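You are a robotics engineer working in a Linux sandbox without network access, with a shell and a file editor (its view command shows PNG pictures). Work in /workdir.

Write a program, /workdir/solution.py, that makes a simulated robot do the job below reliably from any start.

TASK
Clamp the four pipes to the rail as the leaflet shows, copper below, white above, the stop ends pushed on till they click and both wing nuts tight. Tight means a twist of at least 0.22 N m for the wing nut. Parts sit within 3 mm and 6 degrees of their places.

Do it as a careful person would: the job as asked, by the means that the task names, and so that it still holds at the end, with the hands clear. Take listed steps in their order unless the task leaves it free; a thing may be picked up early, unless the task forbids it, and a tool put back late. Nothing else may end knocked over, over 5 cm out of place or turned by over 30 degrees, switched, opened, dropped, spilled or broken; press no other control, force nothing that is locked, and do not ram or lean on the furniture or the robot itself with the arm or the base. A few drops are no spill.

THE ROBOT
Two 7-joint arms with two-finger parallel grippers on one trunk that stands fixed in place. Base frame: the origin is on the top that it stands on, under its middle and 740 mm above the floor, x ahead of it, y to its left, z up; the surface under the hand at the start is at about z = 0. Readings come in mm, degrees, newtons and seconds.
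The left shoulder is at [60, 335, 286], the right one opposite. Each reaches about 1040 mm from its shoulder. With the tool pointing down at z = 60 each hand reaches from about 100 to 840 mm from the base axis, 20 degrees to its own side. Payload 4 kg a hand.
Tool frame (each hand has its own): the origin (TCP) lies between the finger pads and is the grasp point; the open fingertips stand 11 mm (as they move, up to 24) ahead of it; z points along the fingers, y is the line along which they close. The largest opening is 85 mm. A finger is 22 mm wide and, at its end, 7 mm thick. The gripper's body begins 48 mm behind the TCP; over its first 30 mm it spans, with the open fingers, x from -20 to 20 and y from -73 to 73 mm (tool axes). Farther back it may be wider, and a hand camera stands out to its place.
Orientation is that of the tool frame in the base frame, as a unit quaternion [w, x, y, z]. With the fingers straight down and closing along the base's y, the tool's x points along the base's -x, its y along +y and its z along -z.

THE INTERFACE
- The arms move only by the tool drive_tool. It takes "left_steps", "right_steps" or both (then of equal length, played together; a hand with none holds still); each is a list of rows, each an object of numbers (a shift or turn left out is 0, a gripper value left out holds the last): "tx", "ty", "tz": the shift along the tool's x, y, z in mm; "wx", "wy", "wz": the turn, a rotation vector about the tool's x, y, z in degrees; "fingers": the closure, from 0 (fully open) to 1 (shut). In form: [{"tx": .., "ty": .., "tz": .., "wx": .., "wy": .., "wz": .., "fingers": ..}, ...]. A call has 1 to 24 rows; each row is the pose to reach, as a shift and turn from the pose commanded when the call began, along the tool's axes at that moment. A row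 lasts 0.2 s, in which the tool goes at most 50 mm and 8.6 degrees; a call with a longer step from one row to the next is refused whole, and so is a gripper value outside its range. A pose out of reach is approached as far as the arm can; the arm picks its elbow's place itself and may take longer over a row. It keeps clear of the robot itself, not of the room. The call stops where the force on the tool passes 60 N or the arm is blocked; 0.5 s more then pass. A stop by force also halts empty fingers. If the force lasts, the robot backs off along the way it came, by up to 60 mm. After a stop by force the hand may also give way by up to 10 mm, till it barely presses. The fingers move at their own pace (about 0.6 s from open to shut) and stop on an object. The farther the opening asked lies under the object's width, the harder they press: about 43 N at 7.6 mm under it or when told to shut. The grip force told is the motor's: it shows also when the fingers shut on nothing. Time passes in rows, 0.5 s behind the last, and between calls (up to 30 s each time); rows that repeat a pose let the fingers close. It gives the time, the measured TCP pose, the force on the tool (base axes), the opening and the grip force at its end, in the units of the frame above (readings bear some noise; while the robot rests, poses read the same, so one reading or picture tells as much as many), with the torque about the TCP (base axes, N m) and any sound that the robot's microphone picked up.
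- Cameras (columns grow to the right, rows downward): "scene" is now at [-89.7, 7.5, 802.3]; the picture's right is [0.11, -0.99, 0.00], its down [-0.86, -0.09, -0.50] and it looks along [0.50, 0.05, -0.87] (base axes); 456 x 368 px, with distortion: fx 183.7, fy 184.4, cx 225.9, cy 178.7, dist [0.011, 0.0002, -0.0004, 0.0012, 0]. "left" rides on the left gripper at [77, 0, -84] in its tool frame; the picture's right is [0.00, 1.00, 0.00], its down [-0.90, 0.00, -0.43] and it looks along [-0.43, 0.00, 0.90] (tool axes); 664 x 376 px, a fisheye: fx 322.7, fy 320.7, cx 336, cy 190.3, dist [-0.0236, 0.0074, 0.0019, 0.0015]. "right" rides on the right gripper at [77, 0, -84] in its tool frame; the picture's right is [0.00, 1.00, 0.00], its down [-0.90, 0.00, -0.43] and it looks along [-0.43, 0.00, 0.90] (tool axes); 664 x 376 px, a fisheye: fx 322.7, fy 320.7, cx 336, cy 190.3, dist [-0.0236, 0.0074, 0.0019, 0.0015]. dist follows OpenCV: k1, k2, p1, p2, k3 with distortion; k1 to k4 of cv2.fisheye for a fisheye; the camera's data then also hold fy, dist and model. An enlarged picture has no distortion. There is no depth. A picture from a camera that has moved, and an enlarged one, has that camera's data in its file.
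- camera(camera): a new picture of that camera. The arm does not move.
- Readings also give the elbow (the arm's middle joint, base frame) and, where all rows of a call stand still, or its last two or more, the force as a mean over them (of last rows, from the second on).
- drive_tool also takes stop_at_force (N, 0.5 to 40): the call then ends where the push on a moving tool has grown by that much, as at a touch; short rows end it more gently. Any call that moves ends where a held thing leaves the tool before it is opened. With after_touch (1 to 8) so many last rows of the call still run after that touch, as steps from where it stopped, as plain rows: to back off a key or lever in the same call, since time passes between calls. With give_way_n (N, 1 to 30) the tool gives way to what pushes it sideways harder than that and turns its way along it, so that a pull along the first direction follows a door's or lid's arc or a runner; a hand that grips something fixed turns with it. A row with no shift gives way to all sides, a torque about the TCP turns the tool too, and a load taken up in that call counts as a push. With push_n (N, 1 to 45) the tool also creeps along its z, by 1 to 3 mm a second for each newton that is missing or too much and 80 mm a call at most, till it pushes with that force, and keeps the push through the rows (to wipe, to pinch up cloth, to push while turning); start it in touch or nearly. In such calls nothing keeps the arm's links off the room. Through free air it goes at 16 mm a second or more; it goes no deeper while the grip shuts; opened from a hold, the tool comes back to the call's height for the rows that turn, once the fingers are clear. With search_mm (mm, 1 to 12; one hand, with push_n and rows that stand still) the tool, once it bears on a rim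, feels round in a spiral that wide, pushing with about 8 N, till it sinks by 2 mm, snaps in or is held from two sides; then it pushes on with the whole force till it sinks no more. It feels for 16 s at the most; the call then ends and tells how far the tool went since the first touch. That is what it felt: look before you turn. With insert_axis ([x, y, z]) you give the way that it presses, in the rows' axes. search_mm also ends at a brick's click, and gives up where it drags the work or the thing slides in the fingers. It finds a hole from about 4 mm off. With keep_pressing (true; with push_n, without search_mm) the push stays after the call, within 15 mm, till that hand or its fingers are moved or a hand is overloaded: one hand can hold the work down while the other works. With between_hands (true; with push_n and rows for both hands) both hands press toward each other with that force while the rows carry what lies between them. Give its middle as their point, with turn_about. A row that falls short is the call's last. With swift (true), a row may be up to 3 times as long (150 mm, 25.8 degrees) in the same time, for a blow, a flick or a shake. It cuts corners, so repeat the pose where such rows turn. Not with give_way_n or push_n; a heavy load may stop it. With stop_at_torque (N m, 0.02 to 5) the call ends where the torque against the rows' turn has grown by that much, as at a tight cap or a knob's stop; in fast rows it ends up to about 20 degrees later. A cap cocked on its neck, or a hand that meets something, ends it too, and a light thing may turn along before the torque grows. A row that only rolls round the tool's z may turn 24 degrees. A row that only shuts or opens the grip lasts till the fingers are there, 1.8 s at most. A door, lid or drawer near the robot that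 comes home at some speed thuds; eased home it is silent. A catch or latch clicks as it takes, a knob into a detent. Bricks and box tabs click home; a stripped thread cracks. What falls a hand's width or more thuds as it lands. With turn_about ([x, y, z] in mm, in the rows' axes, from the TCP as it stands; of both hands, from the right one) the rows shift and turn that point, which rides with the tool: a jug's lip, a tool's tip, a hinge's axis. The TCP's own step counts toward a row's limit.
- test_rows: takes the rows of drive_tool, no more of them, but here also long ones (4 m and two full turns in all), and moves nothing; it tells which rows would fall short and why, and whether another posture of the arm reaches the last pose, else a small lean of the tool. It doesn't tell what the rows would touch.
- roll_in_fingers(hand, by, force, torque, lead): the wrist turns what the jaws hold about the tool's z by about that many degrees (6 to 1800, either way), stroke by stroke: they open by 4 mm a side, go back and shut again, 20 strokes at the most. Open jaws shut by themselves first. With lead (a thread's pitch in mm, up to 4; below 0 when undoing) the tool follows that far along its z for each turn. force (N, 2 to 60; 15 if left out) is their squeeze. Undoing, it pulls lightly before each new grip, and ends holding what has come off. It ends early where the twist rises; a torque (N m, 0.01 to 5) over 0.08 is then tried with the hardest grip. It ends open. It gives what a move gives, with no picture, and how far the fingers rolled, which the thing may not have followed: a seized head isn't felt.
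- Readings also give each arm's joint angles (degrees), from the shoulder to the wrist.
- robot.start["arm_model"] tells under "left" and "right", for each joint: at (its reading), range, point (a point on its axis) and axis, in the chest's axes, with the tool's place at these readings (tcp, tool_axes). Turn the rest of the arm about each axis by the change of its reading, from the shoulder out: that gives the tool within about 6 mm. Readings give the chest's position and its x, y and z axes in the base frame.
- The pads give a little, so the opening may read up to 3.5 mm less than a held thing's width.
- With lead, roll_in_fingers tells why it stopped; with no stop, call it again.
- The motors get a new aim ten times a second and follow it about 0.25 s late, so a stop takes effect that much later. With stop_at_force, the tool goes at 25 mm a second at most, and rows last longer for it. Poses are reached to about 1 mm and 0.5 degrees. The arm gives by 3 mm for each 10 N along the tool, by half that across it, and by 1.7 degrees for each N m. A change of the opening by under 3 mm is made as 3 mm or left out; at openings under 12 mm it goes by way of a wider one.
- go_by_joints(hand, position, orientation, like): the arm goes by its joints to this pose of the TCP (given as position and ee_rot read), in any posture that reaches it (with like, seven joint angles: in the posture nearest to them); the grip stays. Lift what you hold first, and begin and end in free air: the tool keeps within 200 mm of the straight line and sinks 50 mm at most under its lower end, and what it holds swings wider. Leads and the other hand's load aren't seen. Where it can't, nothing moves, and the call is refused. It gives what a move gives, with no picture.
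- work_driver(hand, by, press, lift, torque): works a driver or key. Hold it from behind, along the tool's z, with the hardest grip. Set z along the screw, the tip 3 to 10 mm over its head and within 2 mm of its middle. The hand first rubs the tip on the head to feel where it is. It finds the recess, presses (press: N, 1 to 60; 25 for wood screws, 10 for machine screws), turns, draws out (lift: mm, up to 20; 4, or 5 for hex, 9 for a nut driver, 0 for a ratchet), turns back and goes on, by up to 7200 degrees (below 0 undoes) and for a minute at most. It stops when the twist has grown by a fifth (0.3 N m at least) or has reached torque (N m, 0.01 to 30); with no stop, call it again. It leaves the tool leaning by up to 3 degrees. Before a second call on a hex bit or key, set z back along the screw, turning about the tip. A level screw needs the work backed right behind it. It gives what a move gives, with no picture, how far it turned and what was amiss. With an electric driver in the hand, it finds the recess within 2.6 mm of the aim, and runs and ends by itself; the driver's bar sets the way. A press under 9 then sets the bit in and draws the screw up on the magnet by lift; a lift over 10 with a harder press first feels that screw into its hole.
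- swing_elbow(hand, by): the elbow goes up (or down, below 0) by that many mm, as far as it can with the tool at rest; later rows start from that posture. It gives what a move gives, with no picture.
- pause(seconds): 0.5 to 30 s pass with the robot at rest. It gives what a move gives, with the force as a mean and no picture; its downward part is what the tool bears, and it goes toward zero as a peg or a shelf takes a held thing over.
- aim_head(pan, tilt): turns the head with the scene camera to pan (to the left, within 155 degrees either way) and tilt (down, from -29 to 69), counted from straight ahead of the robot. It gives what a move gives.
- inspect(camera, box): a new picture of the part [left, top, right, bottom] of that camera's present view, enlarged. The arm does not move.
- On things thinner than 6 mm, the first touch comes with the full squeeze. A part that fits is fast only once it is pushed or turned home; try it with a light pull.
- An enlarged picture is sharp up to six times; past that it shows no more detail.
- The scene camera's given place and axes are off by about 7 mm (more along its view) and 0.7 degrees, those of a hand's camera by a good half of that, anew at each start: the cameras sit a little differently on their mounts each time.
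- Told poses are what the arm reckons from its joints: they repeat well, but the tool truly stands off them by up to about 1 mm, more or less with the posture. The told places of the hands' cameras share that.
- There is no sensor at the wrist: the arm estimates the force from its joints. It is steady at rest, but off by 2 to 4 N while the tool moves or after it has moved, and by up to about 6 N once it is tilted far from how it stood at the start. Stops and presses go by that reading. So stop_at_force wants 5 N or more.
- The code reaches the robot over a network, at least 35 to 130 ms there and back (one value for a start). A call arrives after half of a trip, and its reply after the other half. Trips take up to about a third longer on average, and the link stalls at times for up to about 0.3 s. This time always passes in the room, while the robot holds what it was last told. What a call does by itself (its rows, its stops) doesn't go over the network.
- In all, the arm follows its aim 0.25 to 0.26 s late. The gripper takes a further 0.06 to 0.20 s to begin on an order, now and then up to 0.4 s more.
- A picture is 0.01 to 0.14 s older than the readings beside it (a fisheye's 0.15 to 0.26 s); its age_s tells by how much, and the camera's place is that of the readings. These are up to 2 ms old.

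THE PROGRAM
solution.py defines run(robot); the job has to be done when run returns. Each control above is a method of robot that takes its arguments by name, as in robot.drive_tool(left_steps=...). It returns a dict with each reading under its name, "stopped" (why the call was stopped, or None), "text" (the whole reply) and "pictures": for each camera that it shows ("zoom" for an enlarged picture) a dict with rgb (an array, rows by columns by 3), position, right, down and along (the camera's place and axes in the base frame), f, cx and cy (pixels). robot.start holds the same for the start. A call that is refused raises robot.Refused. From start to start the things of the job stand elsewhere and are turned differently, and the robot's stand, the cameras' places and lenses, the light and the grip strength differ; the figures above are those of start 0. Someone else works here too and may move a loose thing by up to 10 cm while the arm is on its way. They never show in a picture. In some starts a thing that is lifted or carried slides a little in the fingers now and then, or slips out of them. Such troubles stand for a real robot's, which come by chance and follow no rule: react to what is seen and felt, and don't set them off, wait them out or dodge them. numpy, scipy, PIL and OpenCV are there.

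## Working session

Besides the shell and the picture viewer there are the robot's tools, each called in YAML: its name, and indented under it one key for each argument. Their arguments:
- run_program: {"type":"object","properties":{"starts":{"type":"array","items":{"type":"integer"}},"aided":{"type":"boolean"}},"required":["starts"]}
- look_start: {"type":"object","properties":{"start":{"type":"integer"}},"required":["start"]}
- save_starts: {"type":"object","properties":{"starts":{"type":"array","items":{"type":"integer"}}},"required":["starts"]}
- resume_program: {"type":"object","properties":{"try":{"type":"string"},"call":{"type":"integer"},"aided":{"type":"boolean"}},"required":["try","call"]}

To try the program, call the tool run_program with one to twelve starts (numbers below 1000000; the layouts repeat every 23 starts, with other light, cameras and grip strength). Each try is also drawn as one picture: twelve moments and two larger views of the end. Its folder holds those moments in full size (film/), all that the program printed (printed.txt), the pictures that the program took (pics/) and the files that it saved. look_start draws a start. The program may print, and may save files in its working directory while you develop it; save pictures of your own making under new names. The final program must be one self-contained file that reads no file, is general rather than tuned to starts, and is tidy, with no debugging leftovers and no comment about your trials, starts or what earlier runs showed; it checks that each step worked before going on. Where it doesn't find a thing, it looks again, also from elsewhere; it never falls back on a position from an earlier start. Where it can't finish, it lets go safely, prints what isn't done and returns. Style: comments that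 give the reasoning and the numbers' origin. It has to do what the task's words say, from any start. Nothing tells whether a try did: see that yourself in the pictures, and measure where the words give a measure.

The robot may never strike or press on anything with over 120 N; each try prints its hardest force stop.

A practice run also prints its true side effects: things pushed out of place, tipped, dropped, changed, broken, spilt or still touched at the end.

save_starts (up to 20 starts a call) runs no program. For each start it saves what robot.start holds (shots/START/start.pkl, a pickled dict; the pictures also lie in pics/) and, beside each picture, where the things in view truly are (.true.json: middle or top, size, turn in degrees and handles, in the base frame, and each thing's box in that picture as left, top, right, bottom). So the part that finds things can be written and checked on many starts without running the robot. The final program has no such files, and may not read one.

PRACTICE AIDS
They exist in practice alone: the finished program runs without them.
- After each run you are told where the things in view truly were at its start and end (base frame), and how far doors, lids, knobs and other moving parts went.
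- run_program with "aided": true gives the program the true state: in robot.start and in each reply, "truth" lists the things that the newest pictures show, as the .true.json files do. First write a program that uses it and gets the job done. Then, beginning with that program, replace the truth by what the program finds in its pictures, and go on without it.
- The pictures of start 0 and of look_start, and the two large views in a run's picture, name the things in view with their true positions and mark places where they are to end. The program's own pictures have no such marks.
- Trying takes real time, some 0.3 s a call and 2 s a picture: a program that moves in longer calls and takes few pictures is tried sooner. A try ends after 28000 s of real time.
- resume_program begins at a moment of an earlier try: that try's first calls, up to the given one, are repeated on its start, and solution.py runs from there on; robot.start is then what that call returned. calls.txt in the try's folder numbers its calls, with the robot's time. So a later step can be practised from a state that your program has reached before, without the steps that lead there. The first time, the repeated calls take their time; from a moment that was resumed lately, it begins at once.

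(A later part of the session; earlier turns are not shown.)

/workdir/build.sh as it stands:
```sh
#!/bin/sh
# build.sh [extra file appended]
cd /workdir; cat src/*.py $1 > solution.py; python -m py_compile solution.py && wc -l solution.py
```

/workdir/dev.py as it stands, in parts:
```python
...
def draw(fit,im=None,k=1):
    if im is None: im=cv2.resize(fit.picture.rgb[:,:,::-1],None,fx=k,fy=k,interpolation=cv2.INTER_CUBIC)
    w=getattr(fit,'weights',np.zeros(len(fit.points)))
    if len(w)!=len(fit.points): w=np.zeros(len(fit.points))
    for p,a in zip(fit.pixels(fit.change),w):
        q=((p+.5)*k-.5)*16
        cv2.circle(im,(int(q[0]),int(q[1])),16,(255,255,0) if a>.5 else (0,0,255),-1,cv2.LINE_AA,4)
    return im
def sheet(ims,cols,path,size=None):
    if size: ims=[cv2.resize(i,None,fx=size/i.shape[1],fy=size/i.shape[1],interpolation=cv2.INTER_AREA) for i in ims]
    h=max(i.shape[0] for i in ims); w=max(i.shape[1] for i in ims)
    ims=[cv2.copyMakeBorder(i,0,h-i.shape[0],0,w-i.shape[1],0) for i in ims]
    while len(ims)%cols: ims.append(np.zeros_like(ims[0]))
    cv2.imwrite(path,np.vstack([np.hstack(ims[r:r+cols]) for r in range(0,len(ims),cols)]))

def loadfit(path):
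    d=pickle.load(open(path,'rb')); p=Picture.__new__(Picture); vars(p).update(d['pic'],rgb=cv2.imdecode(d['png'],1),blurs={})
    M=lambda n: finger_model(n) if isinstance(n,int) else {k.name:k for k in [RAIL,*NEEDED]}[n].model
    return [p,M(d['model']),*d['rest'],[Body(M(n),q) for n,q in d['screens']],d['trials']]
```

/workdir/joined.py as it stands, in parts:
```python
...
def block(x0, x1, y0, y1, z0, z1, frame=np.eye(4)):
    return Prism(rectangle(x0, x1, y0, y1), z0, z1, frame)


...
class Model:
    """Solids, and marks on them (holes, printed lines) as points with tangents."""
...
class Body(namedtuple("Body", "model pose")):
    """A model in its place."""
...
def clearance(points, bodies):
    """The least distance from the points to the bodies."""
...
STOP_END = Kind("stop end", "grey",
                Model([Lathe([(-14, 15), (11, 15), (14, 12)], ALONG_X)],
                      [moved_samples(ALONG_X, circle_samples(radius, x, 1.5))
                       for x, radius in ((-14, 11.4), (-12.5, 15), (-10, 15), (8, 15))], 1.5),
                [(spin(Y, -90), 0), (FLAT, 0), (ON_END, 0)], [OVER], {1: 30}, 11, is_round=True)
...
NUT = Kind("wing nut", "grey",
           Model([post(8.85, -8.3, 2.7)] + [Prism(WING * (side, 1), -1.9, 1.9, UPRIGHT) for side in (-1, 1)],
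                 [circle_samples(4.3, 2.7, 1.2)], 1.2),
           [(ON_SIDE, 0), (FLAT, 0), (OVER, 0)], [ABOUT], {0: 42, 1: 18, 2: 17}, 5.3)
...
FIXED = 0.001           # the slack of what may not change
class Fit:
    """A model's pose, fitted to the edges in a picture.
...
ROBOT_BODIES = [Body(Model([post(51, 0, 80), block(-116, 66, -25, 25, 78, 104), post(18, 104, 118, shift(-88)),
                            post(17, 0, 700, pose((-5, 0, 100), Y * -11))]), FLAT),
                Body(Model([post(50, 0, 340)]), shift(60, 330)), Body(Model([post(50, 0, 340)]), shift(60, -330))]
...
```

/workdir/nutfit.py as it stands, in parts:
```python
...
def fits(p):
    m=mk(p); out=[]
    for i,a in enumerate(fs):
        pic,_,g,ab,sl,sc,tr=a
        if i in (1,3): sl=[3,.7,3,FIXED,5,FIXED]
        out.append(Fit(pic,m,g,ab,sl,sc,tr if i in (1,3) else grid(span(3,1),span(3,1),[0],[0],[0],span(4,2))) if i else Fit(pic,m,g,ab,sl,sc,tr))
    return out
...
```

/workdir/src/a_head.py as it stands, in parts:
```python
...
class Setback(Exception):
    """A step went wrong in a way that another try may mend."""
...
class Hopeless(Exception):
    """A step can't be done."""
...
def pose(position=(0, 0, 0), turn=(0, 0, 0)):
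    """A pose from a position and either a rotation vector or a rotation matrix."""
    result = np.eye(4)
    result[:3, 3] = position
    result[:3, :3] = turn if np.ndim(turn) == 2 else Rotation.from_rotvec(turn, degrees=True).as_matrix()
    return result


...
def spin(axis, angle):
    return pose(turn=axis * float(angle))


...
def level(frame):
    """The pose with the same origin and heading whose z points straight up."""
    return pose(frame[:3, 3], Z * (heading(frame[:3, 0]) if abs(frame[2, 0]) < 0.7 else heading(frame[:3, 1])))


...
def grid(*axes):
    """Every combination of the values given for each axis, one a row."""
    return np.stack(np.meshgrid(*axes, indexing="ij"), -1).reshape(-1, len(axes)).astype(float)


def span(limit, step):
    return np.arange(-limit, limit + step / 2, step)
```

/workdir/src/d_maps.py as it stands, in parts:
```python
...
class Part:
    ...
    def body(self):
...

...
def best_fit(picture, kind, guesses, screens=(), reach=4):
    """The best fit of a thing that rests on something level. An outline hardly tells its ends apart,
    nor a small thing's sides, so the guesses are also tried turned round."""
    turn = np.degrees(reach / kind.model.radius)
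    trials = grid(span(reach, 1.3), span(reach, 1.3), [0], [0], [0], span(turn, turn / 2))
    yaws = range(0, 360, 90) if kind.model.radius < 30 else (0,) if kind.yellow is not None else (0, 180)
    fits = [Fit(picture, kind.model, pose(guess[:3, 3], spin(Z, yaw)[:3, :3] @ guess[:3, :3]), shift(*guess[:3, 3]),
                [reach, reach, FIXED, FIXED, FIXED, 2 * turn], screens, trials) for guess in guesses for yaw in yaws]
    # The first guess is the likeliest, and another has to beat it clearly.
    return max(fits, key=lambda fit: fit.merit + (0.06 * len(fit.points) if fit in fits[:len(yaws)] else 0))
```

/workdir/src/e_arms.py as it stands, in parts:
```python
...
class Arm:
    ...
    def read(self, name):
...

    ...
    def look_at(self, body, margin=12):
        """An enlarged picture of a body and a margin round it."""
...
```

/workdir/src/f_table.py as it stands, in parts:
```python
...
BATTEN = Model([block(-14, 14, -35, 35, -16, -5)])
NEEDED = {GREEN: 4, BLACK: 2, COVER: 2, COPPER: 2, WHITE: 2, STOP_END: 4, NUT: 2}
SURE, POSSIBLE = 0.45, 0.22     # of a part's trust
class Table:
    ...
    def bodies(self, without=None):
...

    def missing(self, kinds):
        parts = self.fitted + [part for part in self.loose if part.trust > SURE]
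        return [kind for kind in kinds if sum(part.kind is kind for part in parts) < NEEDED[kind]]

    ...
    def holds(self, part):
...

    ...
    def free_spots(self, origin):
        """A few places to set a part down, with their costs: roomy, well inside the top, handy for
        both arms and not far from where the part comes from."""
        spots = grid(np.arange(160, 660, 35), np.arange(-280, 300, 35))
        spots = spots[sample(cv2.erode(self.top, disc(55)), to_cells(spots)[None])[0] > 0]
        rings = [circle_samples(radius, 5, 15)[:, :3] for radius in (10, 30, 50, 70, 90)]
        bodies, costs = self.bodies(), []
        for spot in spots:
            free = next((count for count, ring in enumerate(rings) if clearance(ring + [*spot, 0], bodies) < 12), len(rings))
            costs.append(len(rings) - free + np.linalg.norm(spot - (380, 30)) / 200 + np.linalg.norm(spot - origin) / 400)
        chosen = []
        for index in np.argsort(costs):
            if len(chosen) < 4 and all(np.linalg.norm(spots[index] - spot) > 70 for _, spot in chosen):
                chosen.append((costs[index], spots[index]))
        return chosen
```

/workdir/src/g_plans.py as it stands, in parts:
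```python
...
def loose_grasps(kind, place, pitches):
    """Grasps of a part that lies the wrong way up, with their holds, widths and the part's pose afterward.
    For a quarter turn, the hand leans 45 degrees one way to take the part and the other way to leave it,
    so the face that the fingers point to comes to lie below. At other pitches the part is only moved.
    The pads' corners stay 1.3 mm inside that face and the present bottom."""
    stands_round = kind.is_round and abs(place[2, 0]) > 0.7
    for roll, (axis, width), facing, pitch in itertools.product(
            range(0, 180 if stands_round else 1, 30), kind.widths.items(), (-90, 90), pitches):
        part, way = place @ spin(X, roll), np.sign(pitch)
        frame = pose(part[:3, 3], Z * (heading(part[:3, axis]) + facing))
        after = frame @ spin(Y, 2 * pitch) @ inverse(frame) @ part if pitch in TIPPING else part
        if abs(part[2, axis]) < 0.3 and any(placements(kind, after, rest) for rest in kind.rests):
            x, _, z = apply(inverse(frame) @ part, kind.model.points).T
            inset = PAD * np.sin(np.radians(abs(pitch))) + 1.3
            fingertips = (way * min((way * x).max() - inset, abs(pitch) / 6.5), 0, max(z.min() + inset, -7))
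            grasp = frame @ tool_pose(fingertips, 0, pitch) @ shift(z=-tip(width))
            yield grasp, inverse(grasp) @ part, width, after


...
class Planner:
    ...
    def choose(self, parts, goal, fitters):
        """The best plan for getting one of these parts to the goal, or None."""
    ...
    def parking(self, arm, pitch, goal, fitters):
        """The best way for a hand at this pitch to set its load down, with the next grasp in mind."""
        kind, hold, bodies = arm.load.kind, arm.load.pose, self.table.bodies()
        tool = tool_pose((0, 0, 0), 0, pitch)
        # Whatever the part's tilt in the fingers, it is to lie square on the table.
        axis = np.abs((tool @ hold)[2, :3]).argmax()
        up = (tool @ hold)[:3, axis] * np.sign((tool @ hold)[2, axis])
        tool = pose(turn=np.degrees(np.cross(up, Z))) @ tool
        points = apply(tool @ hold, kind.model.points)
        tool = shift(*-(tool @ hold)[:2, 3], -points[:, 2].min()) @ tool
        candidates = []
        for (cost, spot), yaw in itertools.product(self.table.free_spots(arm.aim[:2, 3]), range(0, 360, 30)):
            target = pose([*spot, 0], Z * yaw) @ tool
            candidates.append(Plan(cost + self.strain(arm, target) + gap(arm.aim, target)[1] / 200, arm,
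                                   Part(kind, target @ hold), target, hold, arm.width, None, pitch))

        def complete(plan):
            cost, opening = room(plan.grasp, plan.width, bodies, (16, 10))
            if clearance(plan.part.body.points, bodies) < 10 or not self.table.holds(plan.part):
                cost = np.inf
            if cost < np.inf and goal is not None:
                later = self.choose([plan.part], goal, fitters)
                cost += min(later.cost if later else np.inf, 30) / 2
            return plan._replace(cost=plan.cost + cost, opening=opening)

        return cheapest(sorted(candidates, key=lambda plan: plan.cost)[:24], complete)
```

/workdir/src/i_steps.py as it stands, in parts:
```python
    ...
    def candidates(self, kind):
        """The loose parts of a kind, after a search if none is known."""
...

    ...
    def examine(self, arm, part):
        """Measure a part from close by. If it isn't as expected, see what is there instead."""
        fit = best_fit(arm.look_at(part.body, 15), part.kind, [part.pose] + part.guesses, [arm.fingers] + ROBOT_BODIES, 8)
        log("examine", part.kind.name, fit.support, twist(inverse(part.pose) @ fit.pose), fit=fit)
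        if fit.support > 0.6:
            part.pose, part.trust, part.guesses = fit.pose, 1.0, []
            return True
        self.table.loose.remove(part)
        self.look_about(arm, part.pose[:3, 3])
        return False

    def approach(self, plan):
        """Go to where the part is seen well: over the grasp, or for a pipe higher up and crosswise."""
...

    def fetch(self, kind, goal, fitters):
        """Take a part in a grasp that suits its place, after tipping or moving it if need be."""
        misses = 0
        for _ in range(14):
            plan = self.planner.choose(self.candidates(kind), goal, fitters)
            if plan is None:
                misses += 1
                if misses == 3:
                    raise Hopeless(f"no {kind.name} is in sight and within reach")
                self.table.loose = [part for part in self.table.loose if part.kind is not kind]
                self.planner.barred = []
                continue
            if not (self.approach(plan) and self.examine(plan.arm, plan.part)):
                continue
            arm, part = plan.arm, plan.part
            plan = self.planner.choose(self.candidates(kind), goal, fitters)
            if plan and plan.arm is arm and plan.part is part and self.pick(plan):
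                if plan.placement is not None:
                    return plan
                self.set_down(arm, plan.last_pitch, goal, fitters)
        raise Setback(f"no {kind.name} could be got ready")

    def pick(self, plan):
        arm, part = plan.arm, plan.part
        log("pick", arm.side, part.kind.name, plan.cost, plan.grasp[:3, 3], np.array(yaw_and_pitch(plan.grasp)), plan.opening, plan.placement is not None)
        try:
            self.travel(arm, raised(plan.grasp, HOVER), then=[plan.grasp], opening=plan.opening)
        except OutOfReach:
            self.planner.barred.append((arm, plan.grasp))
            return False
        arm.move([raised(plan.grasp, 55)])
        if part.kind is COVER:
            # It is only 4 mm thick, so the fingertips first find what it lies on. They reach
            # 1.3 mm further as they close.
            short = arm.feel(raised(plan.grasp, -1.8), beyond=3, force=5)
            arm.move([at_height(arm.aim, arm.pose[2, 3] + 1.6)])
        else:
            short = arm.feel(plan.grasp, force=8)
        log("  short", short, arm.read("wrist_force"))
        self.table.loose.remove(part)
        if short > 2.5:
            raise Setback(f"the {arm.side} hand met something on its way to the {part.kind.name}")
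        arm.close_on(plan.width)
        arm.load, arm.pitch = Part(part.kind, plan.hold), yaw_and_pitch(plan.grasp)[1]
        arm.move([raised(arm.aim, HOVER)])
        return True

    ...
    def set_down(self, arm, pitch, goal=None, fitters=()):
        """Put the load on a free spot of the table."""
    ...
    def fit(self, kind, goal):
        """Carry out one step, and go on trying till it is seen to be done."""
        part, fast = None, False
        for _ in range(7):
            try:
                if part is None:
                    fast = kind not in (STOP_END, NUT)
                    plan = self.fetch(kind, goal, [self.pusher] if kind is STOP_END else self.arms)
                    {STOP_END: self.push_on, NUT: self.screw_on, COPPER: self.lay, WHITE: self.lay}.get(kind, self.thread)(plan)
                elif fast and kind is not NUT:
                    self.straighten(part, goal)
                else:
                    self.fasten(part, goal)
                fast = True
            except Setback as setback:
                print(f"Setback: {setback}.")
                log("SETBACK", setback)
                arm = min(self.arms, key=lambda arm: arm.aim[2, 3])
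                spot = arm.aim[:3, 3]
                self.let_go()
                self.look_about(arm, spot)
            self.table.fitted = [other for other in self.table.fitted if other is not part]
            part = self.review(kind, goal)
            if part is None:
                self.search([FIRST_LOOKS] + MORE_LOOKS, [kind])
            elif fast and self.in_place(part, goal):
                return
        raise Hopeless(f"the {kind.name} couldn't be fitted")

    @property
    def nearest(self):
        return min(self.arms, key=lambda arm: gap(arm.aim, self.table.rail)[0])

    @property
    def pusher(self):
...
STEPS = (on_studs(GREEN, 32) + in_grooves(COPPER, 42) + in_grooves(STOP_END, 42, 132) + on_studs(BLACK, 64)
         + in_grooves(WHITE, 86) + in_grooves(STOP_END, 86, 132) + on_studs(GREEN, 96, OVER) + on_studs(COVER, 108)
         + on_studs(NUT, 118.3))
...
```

View /tmp/m.png

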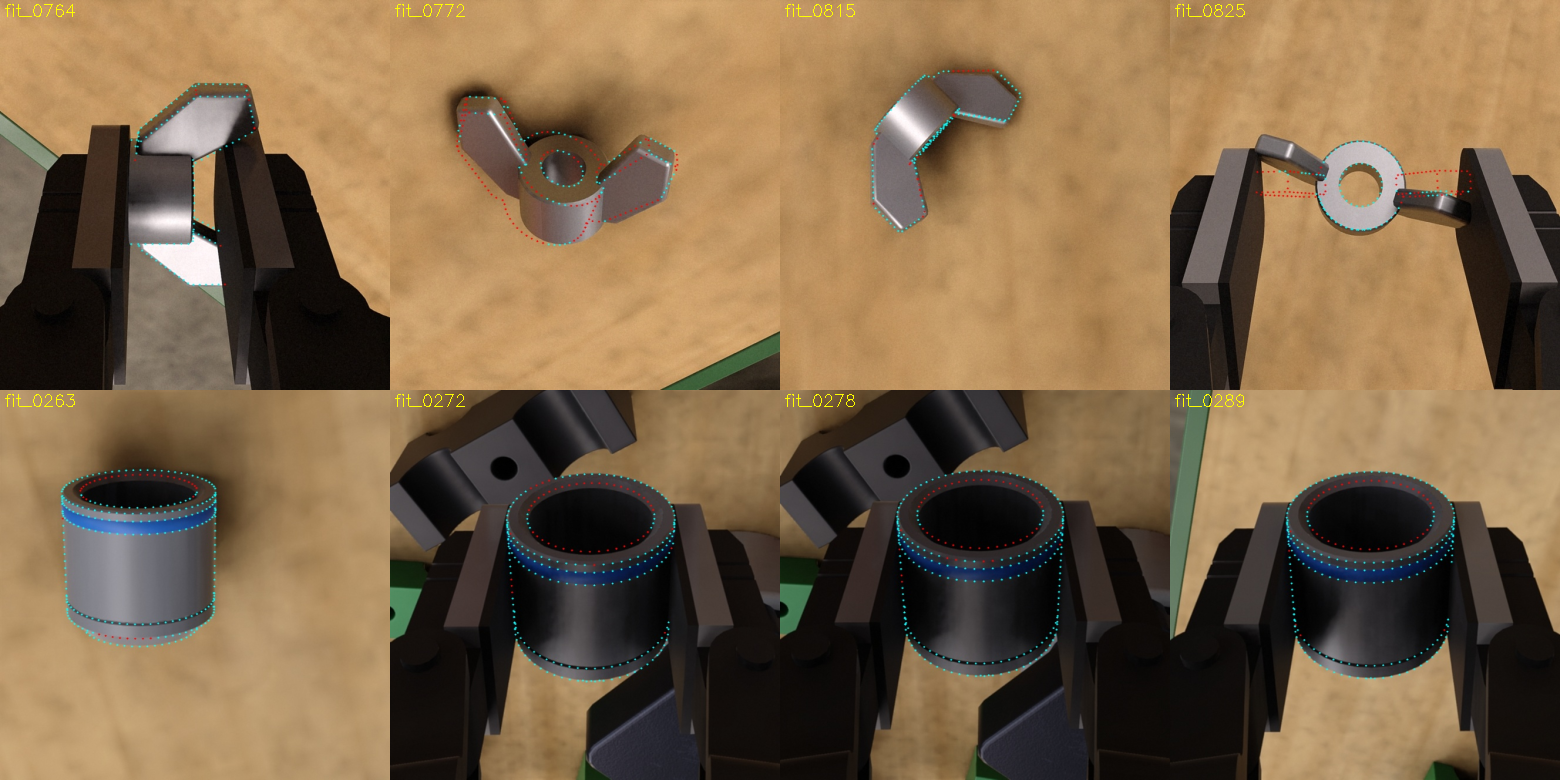

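```bash
cd /workdir; python - <<'E'
s=open('src/d_maps.py').read()
old=s[s.index("    turn = np.degrees(reach / kind.model.radius)\n"):s.index("    # The first guess is the likeliest")]
s=s.replace(old,'''    turn, fits = np.degrees(reach / kind.model.radius), []
    yaws = range(0, 360, 90) if kind.model.radius < 30 else (0,) if kind.yellow is not None else (0, 180)
    for guess, yaw in itertools.product(guesses, yaws):
        place = pose(guess[:3, 3], spin(Z, yaw)[:3, :3] @ guess[:3, :3])
        # A nut on its side may roll by 20 degrees, till a wing meets the table.
        rolls = np.degrees(np.arcsin(place[2, 0])) + span(20, 20) if kind is NUT and abs(place[2, 2]) < 0.5 else [0]
        trials = grid(span(reach, 1.3), span(reach, 1.3), [0], [0], rolls, span(turn, turn / 2))
        fits.append(Fit(picture, kind.model, place, level(place),
                        [reach, reach, FIXED, FIXED, np.ptp(rolls) / 2 + FIXED, 2 * turn], screens, trials))
''')
open('src/d_maps.py','w').write(s)

s=open('src/g_plans.py').read()
s=s.replace("if abs(part[2, axis]) < 0.3 and","if abs(part[2, axis]) < 0.45 and")
s=s.replace('''        # Whatever the part's tilt in the fingers, it is to lie square on the table.''','''        # However the part has turned between the pads, it is to lie square on the table.''')
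s=s.replace("tool = pose(turn=np.degrees(np.cross(up, Z))) @ tool","tool = spin(Y, np.degrees(np.cross(up, Z)[1])) @ tool")
s=s.replace("if clearance(plan.part.body.points, bodies) < 10 or not self.table.holds(plan.part):","if clearance(plan.part.body.points, bodies + [self.table.workspace]) < 10 or not self.table.holds(plan.part):")
open('src/g_plans.py','w').write(s)

s=open('src/f_table.py').read()
s=s.replace('''NEEDED = {''','''# What the pipes, the stop ends and the fingers round them pass through, in the rail's frame.
WORKSPACE = Model([block(-146, 180, -64, 64, 23, 120)])
NEEDED = {''')
s=s.replace('''    def missing(self, kinds):''','''    @property
    def workspace(self):
        return Body(WORKSPACE, self.rail)

    def missing(self, kinds):''')
s=s.replace("bodies, costs = self.bodies(), []","bodies, costs = self.bodies() + [self.workspace], []")
open('src/f_table.py','w').write(s)

s=open('src/i_steps.py').read()
old=s[s.index("    def fetch(self"):s.index("    def pick(self")]
s=s.replace(old,'''    def take(self, plan, goal, fitters):
        """Measure a plan's part, plan again, and pick it up. Returns the new plan if the part is ready to
        be fitted; one that had to be tipped or moved is set down again."""
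        arm, part = plan.arm, plan.part
        if self.approach(plan) and self.examine(arm, part):
            plan = self.planner.choose([part], goal, fitters)
            if plan and plan.arm is arm and self.pick(plan):
                if plan.placement is not None:
                    return plan
                self.set_down(arm, plan.last_pitch, goal, fitters)
        return None

    def fetch(self, kind, goal, fitters):
        """Take a part in a grasp that suits its place."""
        misses = 0
        for _ in range(14):
            plan = self.planner.choose(self.candidates(kind), goal, fitters)
            if plan is None:
                misses += 1
                if misses == 3:
                    raise Hopeless(f"no {kind.name} is in sight and within reach")
                self.table.loose = [part for part in self.table.loose if part.kind is not kind]
                self.planner.barred = []
            elif plan := self.take(plan, goal, fitters):
                return plan
        raise Setback(f"no {kind.name} could be got ready")

    def clear_workspace(self):
        """Move away the loose parts that are in the way of the pipes and stop ends."""
        for _ in range(8):
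            for part in self.table.loose:
                goal = next((goal for kind, goal in STEPS[len(self.table.fitted):] if kind is part.kind), None)
                if goal is not None and clearance(part.body.points, [self.table.workspace]) < 1:
                    if plan := self.planner.choose([part], goal, ()):
                        self.take(plan, goal, ())
                        break

''')
s=s.replace('''                    fast = kind not in (STOP_END, NUT)
''','''                    fast = kind not in (STOP_END, NUT)
                    if kind.is_round:
                        self.clear_workspace()
''')
open('src/i_steps.py','w').write(s)
E
cat > t.py <<'E'
from dev import *
import time
ims=[]
for r,n in ((1,772),(1,782),(1,800),(1,815),(2,678),(2,710),(2,789),(2,831),(2,661),(2,692),(2,686),(2,795)):
    a=loadfit(f'runs/033_start{r}/fit_{n:04d}.pkl'); t=time.time()
    f=best_fit(a[0],NUT,[a[2]],a[5],8); print(n,f.support,f.change,time.time()-t)
    ims.append(draw(f))
sheet(ims,6,'/tmp/m.png',260)
E
python t.py
```

```text
772 0.9707221 [ 3.87 -1.5   0.    0.   17.98 -0.63] 0.3208341598510742
782 0.43424904 [  1.64  -1.28  -0.     0.   -13.97   5.7 ] 0.3300642967224121
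800 0.428414 [  2.59  -0.84  -0.     0.   -13.43   4.16] 0.33319759368896484
815 0.818068 [ -7.89  -0.32   0.    -0.    -6.54 -29.15] 0.2526986598968506
678 0.94467574 [ 3.45  1.11  0.    0.   18.75  0.98] 0.30297374725341797
710 0.9302102 [ -3.2   -0.16   0.     0.   -18.05  -0.82] 0.319807767868042
789 0.93255985 [  1.67   0.38   0.     0.   -17.13   3.56] 0.2949178218841553
831 0.94840974 [  4.4    2.2    0.    -0.   -18.85 -11.73] 0.29387378692626953
661 0.89584553 [ 1.32  0.    0.   -0.   -0.71  1.31] 0.2804222106933594
692 0.8684486 [ 2.83  0.    0.   -0.    1.08 -7.46] 0.29180335998535156
686 0.2626542 [ -2.     7.11  -0.    -0.    -0.   -15.03] 0.13153457641601562
795 0.30335984 [ 0.28  0.02 -0.    0.   -0.    9.61] 0.13154339790344238
```

View /tmp/m.png

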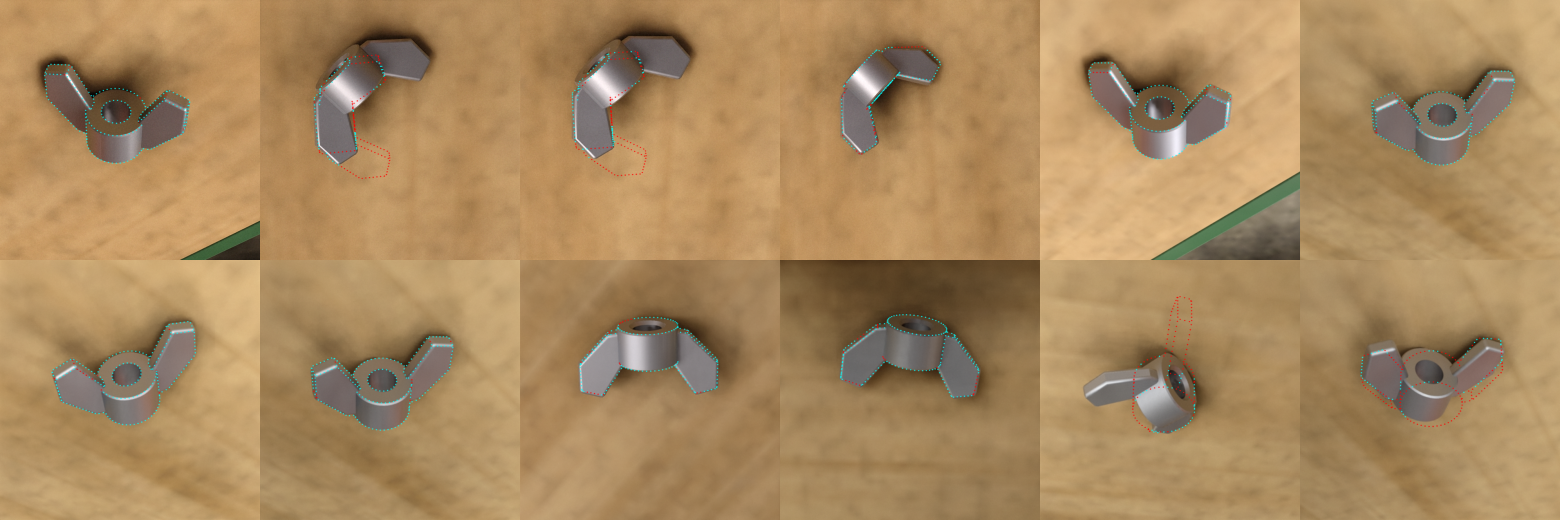

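```bash
cd /workdir; python - <<'E'
s=open('src/i_steps.py').read()
s=s.replace('''        fit = best_fit(arm.look_at(part.body, 15), part.kind, [part.pose] + part.guesses, [arm.fingers] + ROBOT_BODIES, 8)
''','''        picture, screens = arm.look_at(part.body, 15), [arm.fingers] + ROBOT_BODIES
        fit = best_fit(picture, part.kind, [part.pose] + part.guesses, screens, 8)
        if fit.support < 0.75 and part.kind in SMALL:
            fit = best_fit(picture, part.kind, [fit.pose] + [pose(part.pose[:3, 3] * (1, 1, 0), Z * yaw) @ rest
                                                             for rest in part.kind.rests for yaw in (0, 30, 60)], screens, 8)
''')
s=s.replace("fast = kind not in (STOP_END, NUT)","fast = kind not in SMALL")
open('src/i_steps.py','w').write(s)
s=open('src/b_models.py').read()
s=s.rstrip('\n')+"\nSMALL = (STOP_END, NUT)\n\n\n"
open('src/b_models.py','w').write(s)
s=open('src/d_maps.py').read()
s=s.replace("if kind.model.radius < 30 else","if kind in SMALL else")
open('src/d_maps.py','w').write(s)
E
sed -i 's/fast = kind not in SMALL/fast = kind not in (STOP_END, NUT)/' src/i_steps.py
cat > t.py <<'E'
from dev import *
import time
for r,n in ((1,782),(1,800),(2,686),(2,795),(2,801),(2,824)):
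    a=loadfit(f'runs/033_start{r}/fit_{n:04d}.pkl'); t=time.time()
    f=best_fit(a[0],NUT,[a[2]]+[pose(a[2][:3,3]*(1,1,0),Z*y)@q for q in NUT.rests for y in (0,30,60)],a[5],8); print(n,f.support,f.change,time.time()-t)
E
python t.py; ./build.sh x_log.py
```

```text
782 0.48610124 [ 8.91  5.05  0.   -0.    1.39 19.4 ] 2.248914957046509
800 0.428414 [  2.59  -0.84  -0.     0.   -13.43   4.16] 2.329364061355591
686 0.84534794 [ 7.2   1.04 -0.   -0.   18.75  0.94] 2.1255900859832764
795 0.9120114 [  0.26   2.59   0.     0.   -18.35  -1.19] 2.094093084335327
801 0.91509515 [ -2.29   0.96   0.     0.   -18.14  -0.66] 2.049414873123169
824 0.32641718 [ -6.8    1.35   0.    -0.     0.   -10.7 ] 2.1664319038391113
2020 solution.py
```

```bash
cd /workdir; sed -i 's/    turn, fits = np.degrees(reach \/ kind.model.radius), \[\]/    turn, fits = min(np.degrees(reach \/ kind.model.radius), 16), []/' src/d_maps.py; sed -i 's/for yaw in (0, 30, 60)\], screens, 8)/for yaw in (0, 30, 60)], screens, 15)/' src/i_steps.py; sed -i 's/a\[5\],8)/a[5],15)/' t.py; python t.py; ./build.sh x_log.py
```

```text
782 0.9277711 [ 13.6   -1.28   0.    -0.    14.73 -27.38] 5.52868914604187
800 0.90013516 [13.31  7.09  0.   -0.   20.99 -0.67] 5.442865371704102
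686 0.8452593 [ 7.2   1.04 -0.   -0.   18.76  0.94] 4.965747594833374
795 0.9111382 [  0.26   2.59   0.     0.   -18.36  -1.18] 5.048631191253662
801 0.91002727 [ -2.28   0.96   0.     0.   -18.    -0.41] 5.225651264190674
824 0.85365844 [12.4   6.81  0.    0.   19.55  0.44] 5.590884685516357
2020 solution.py
```

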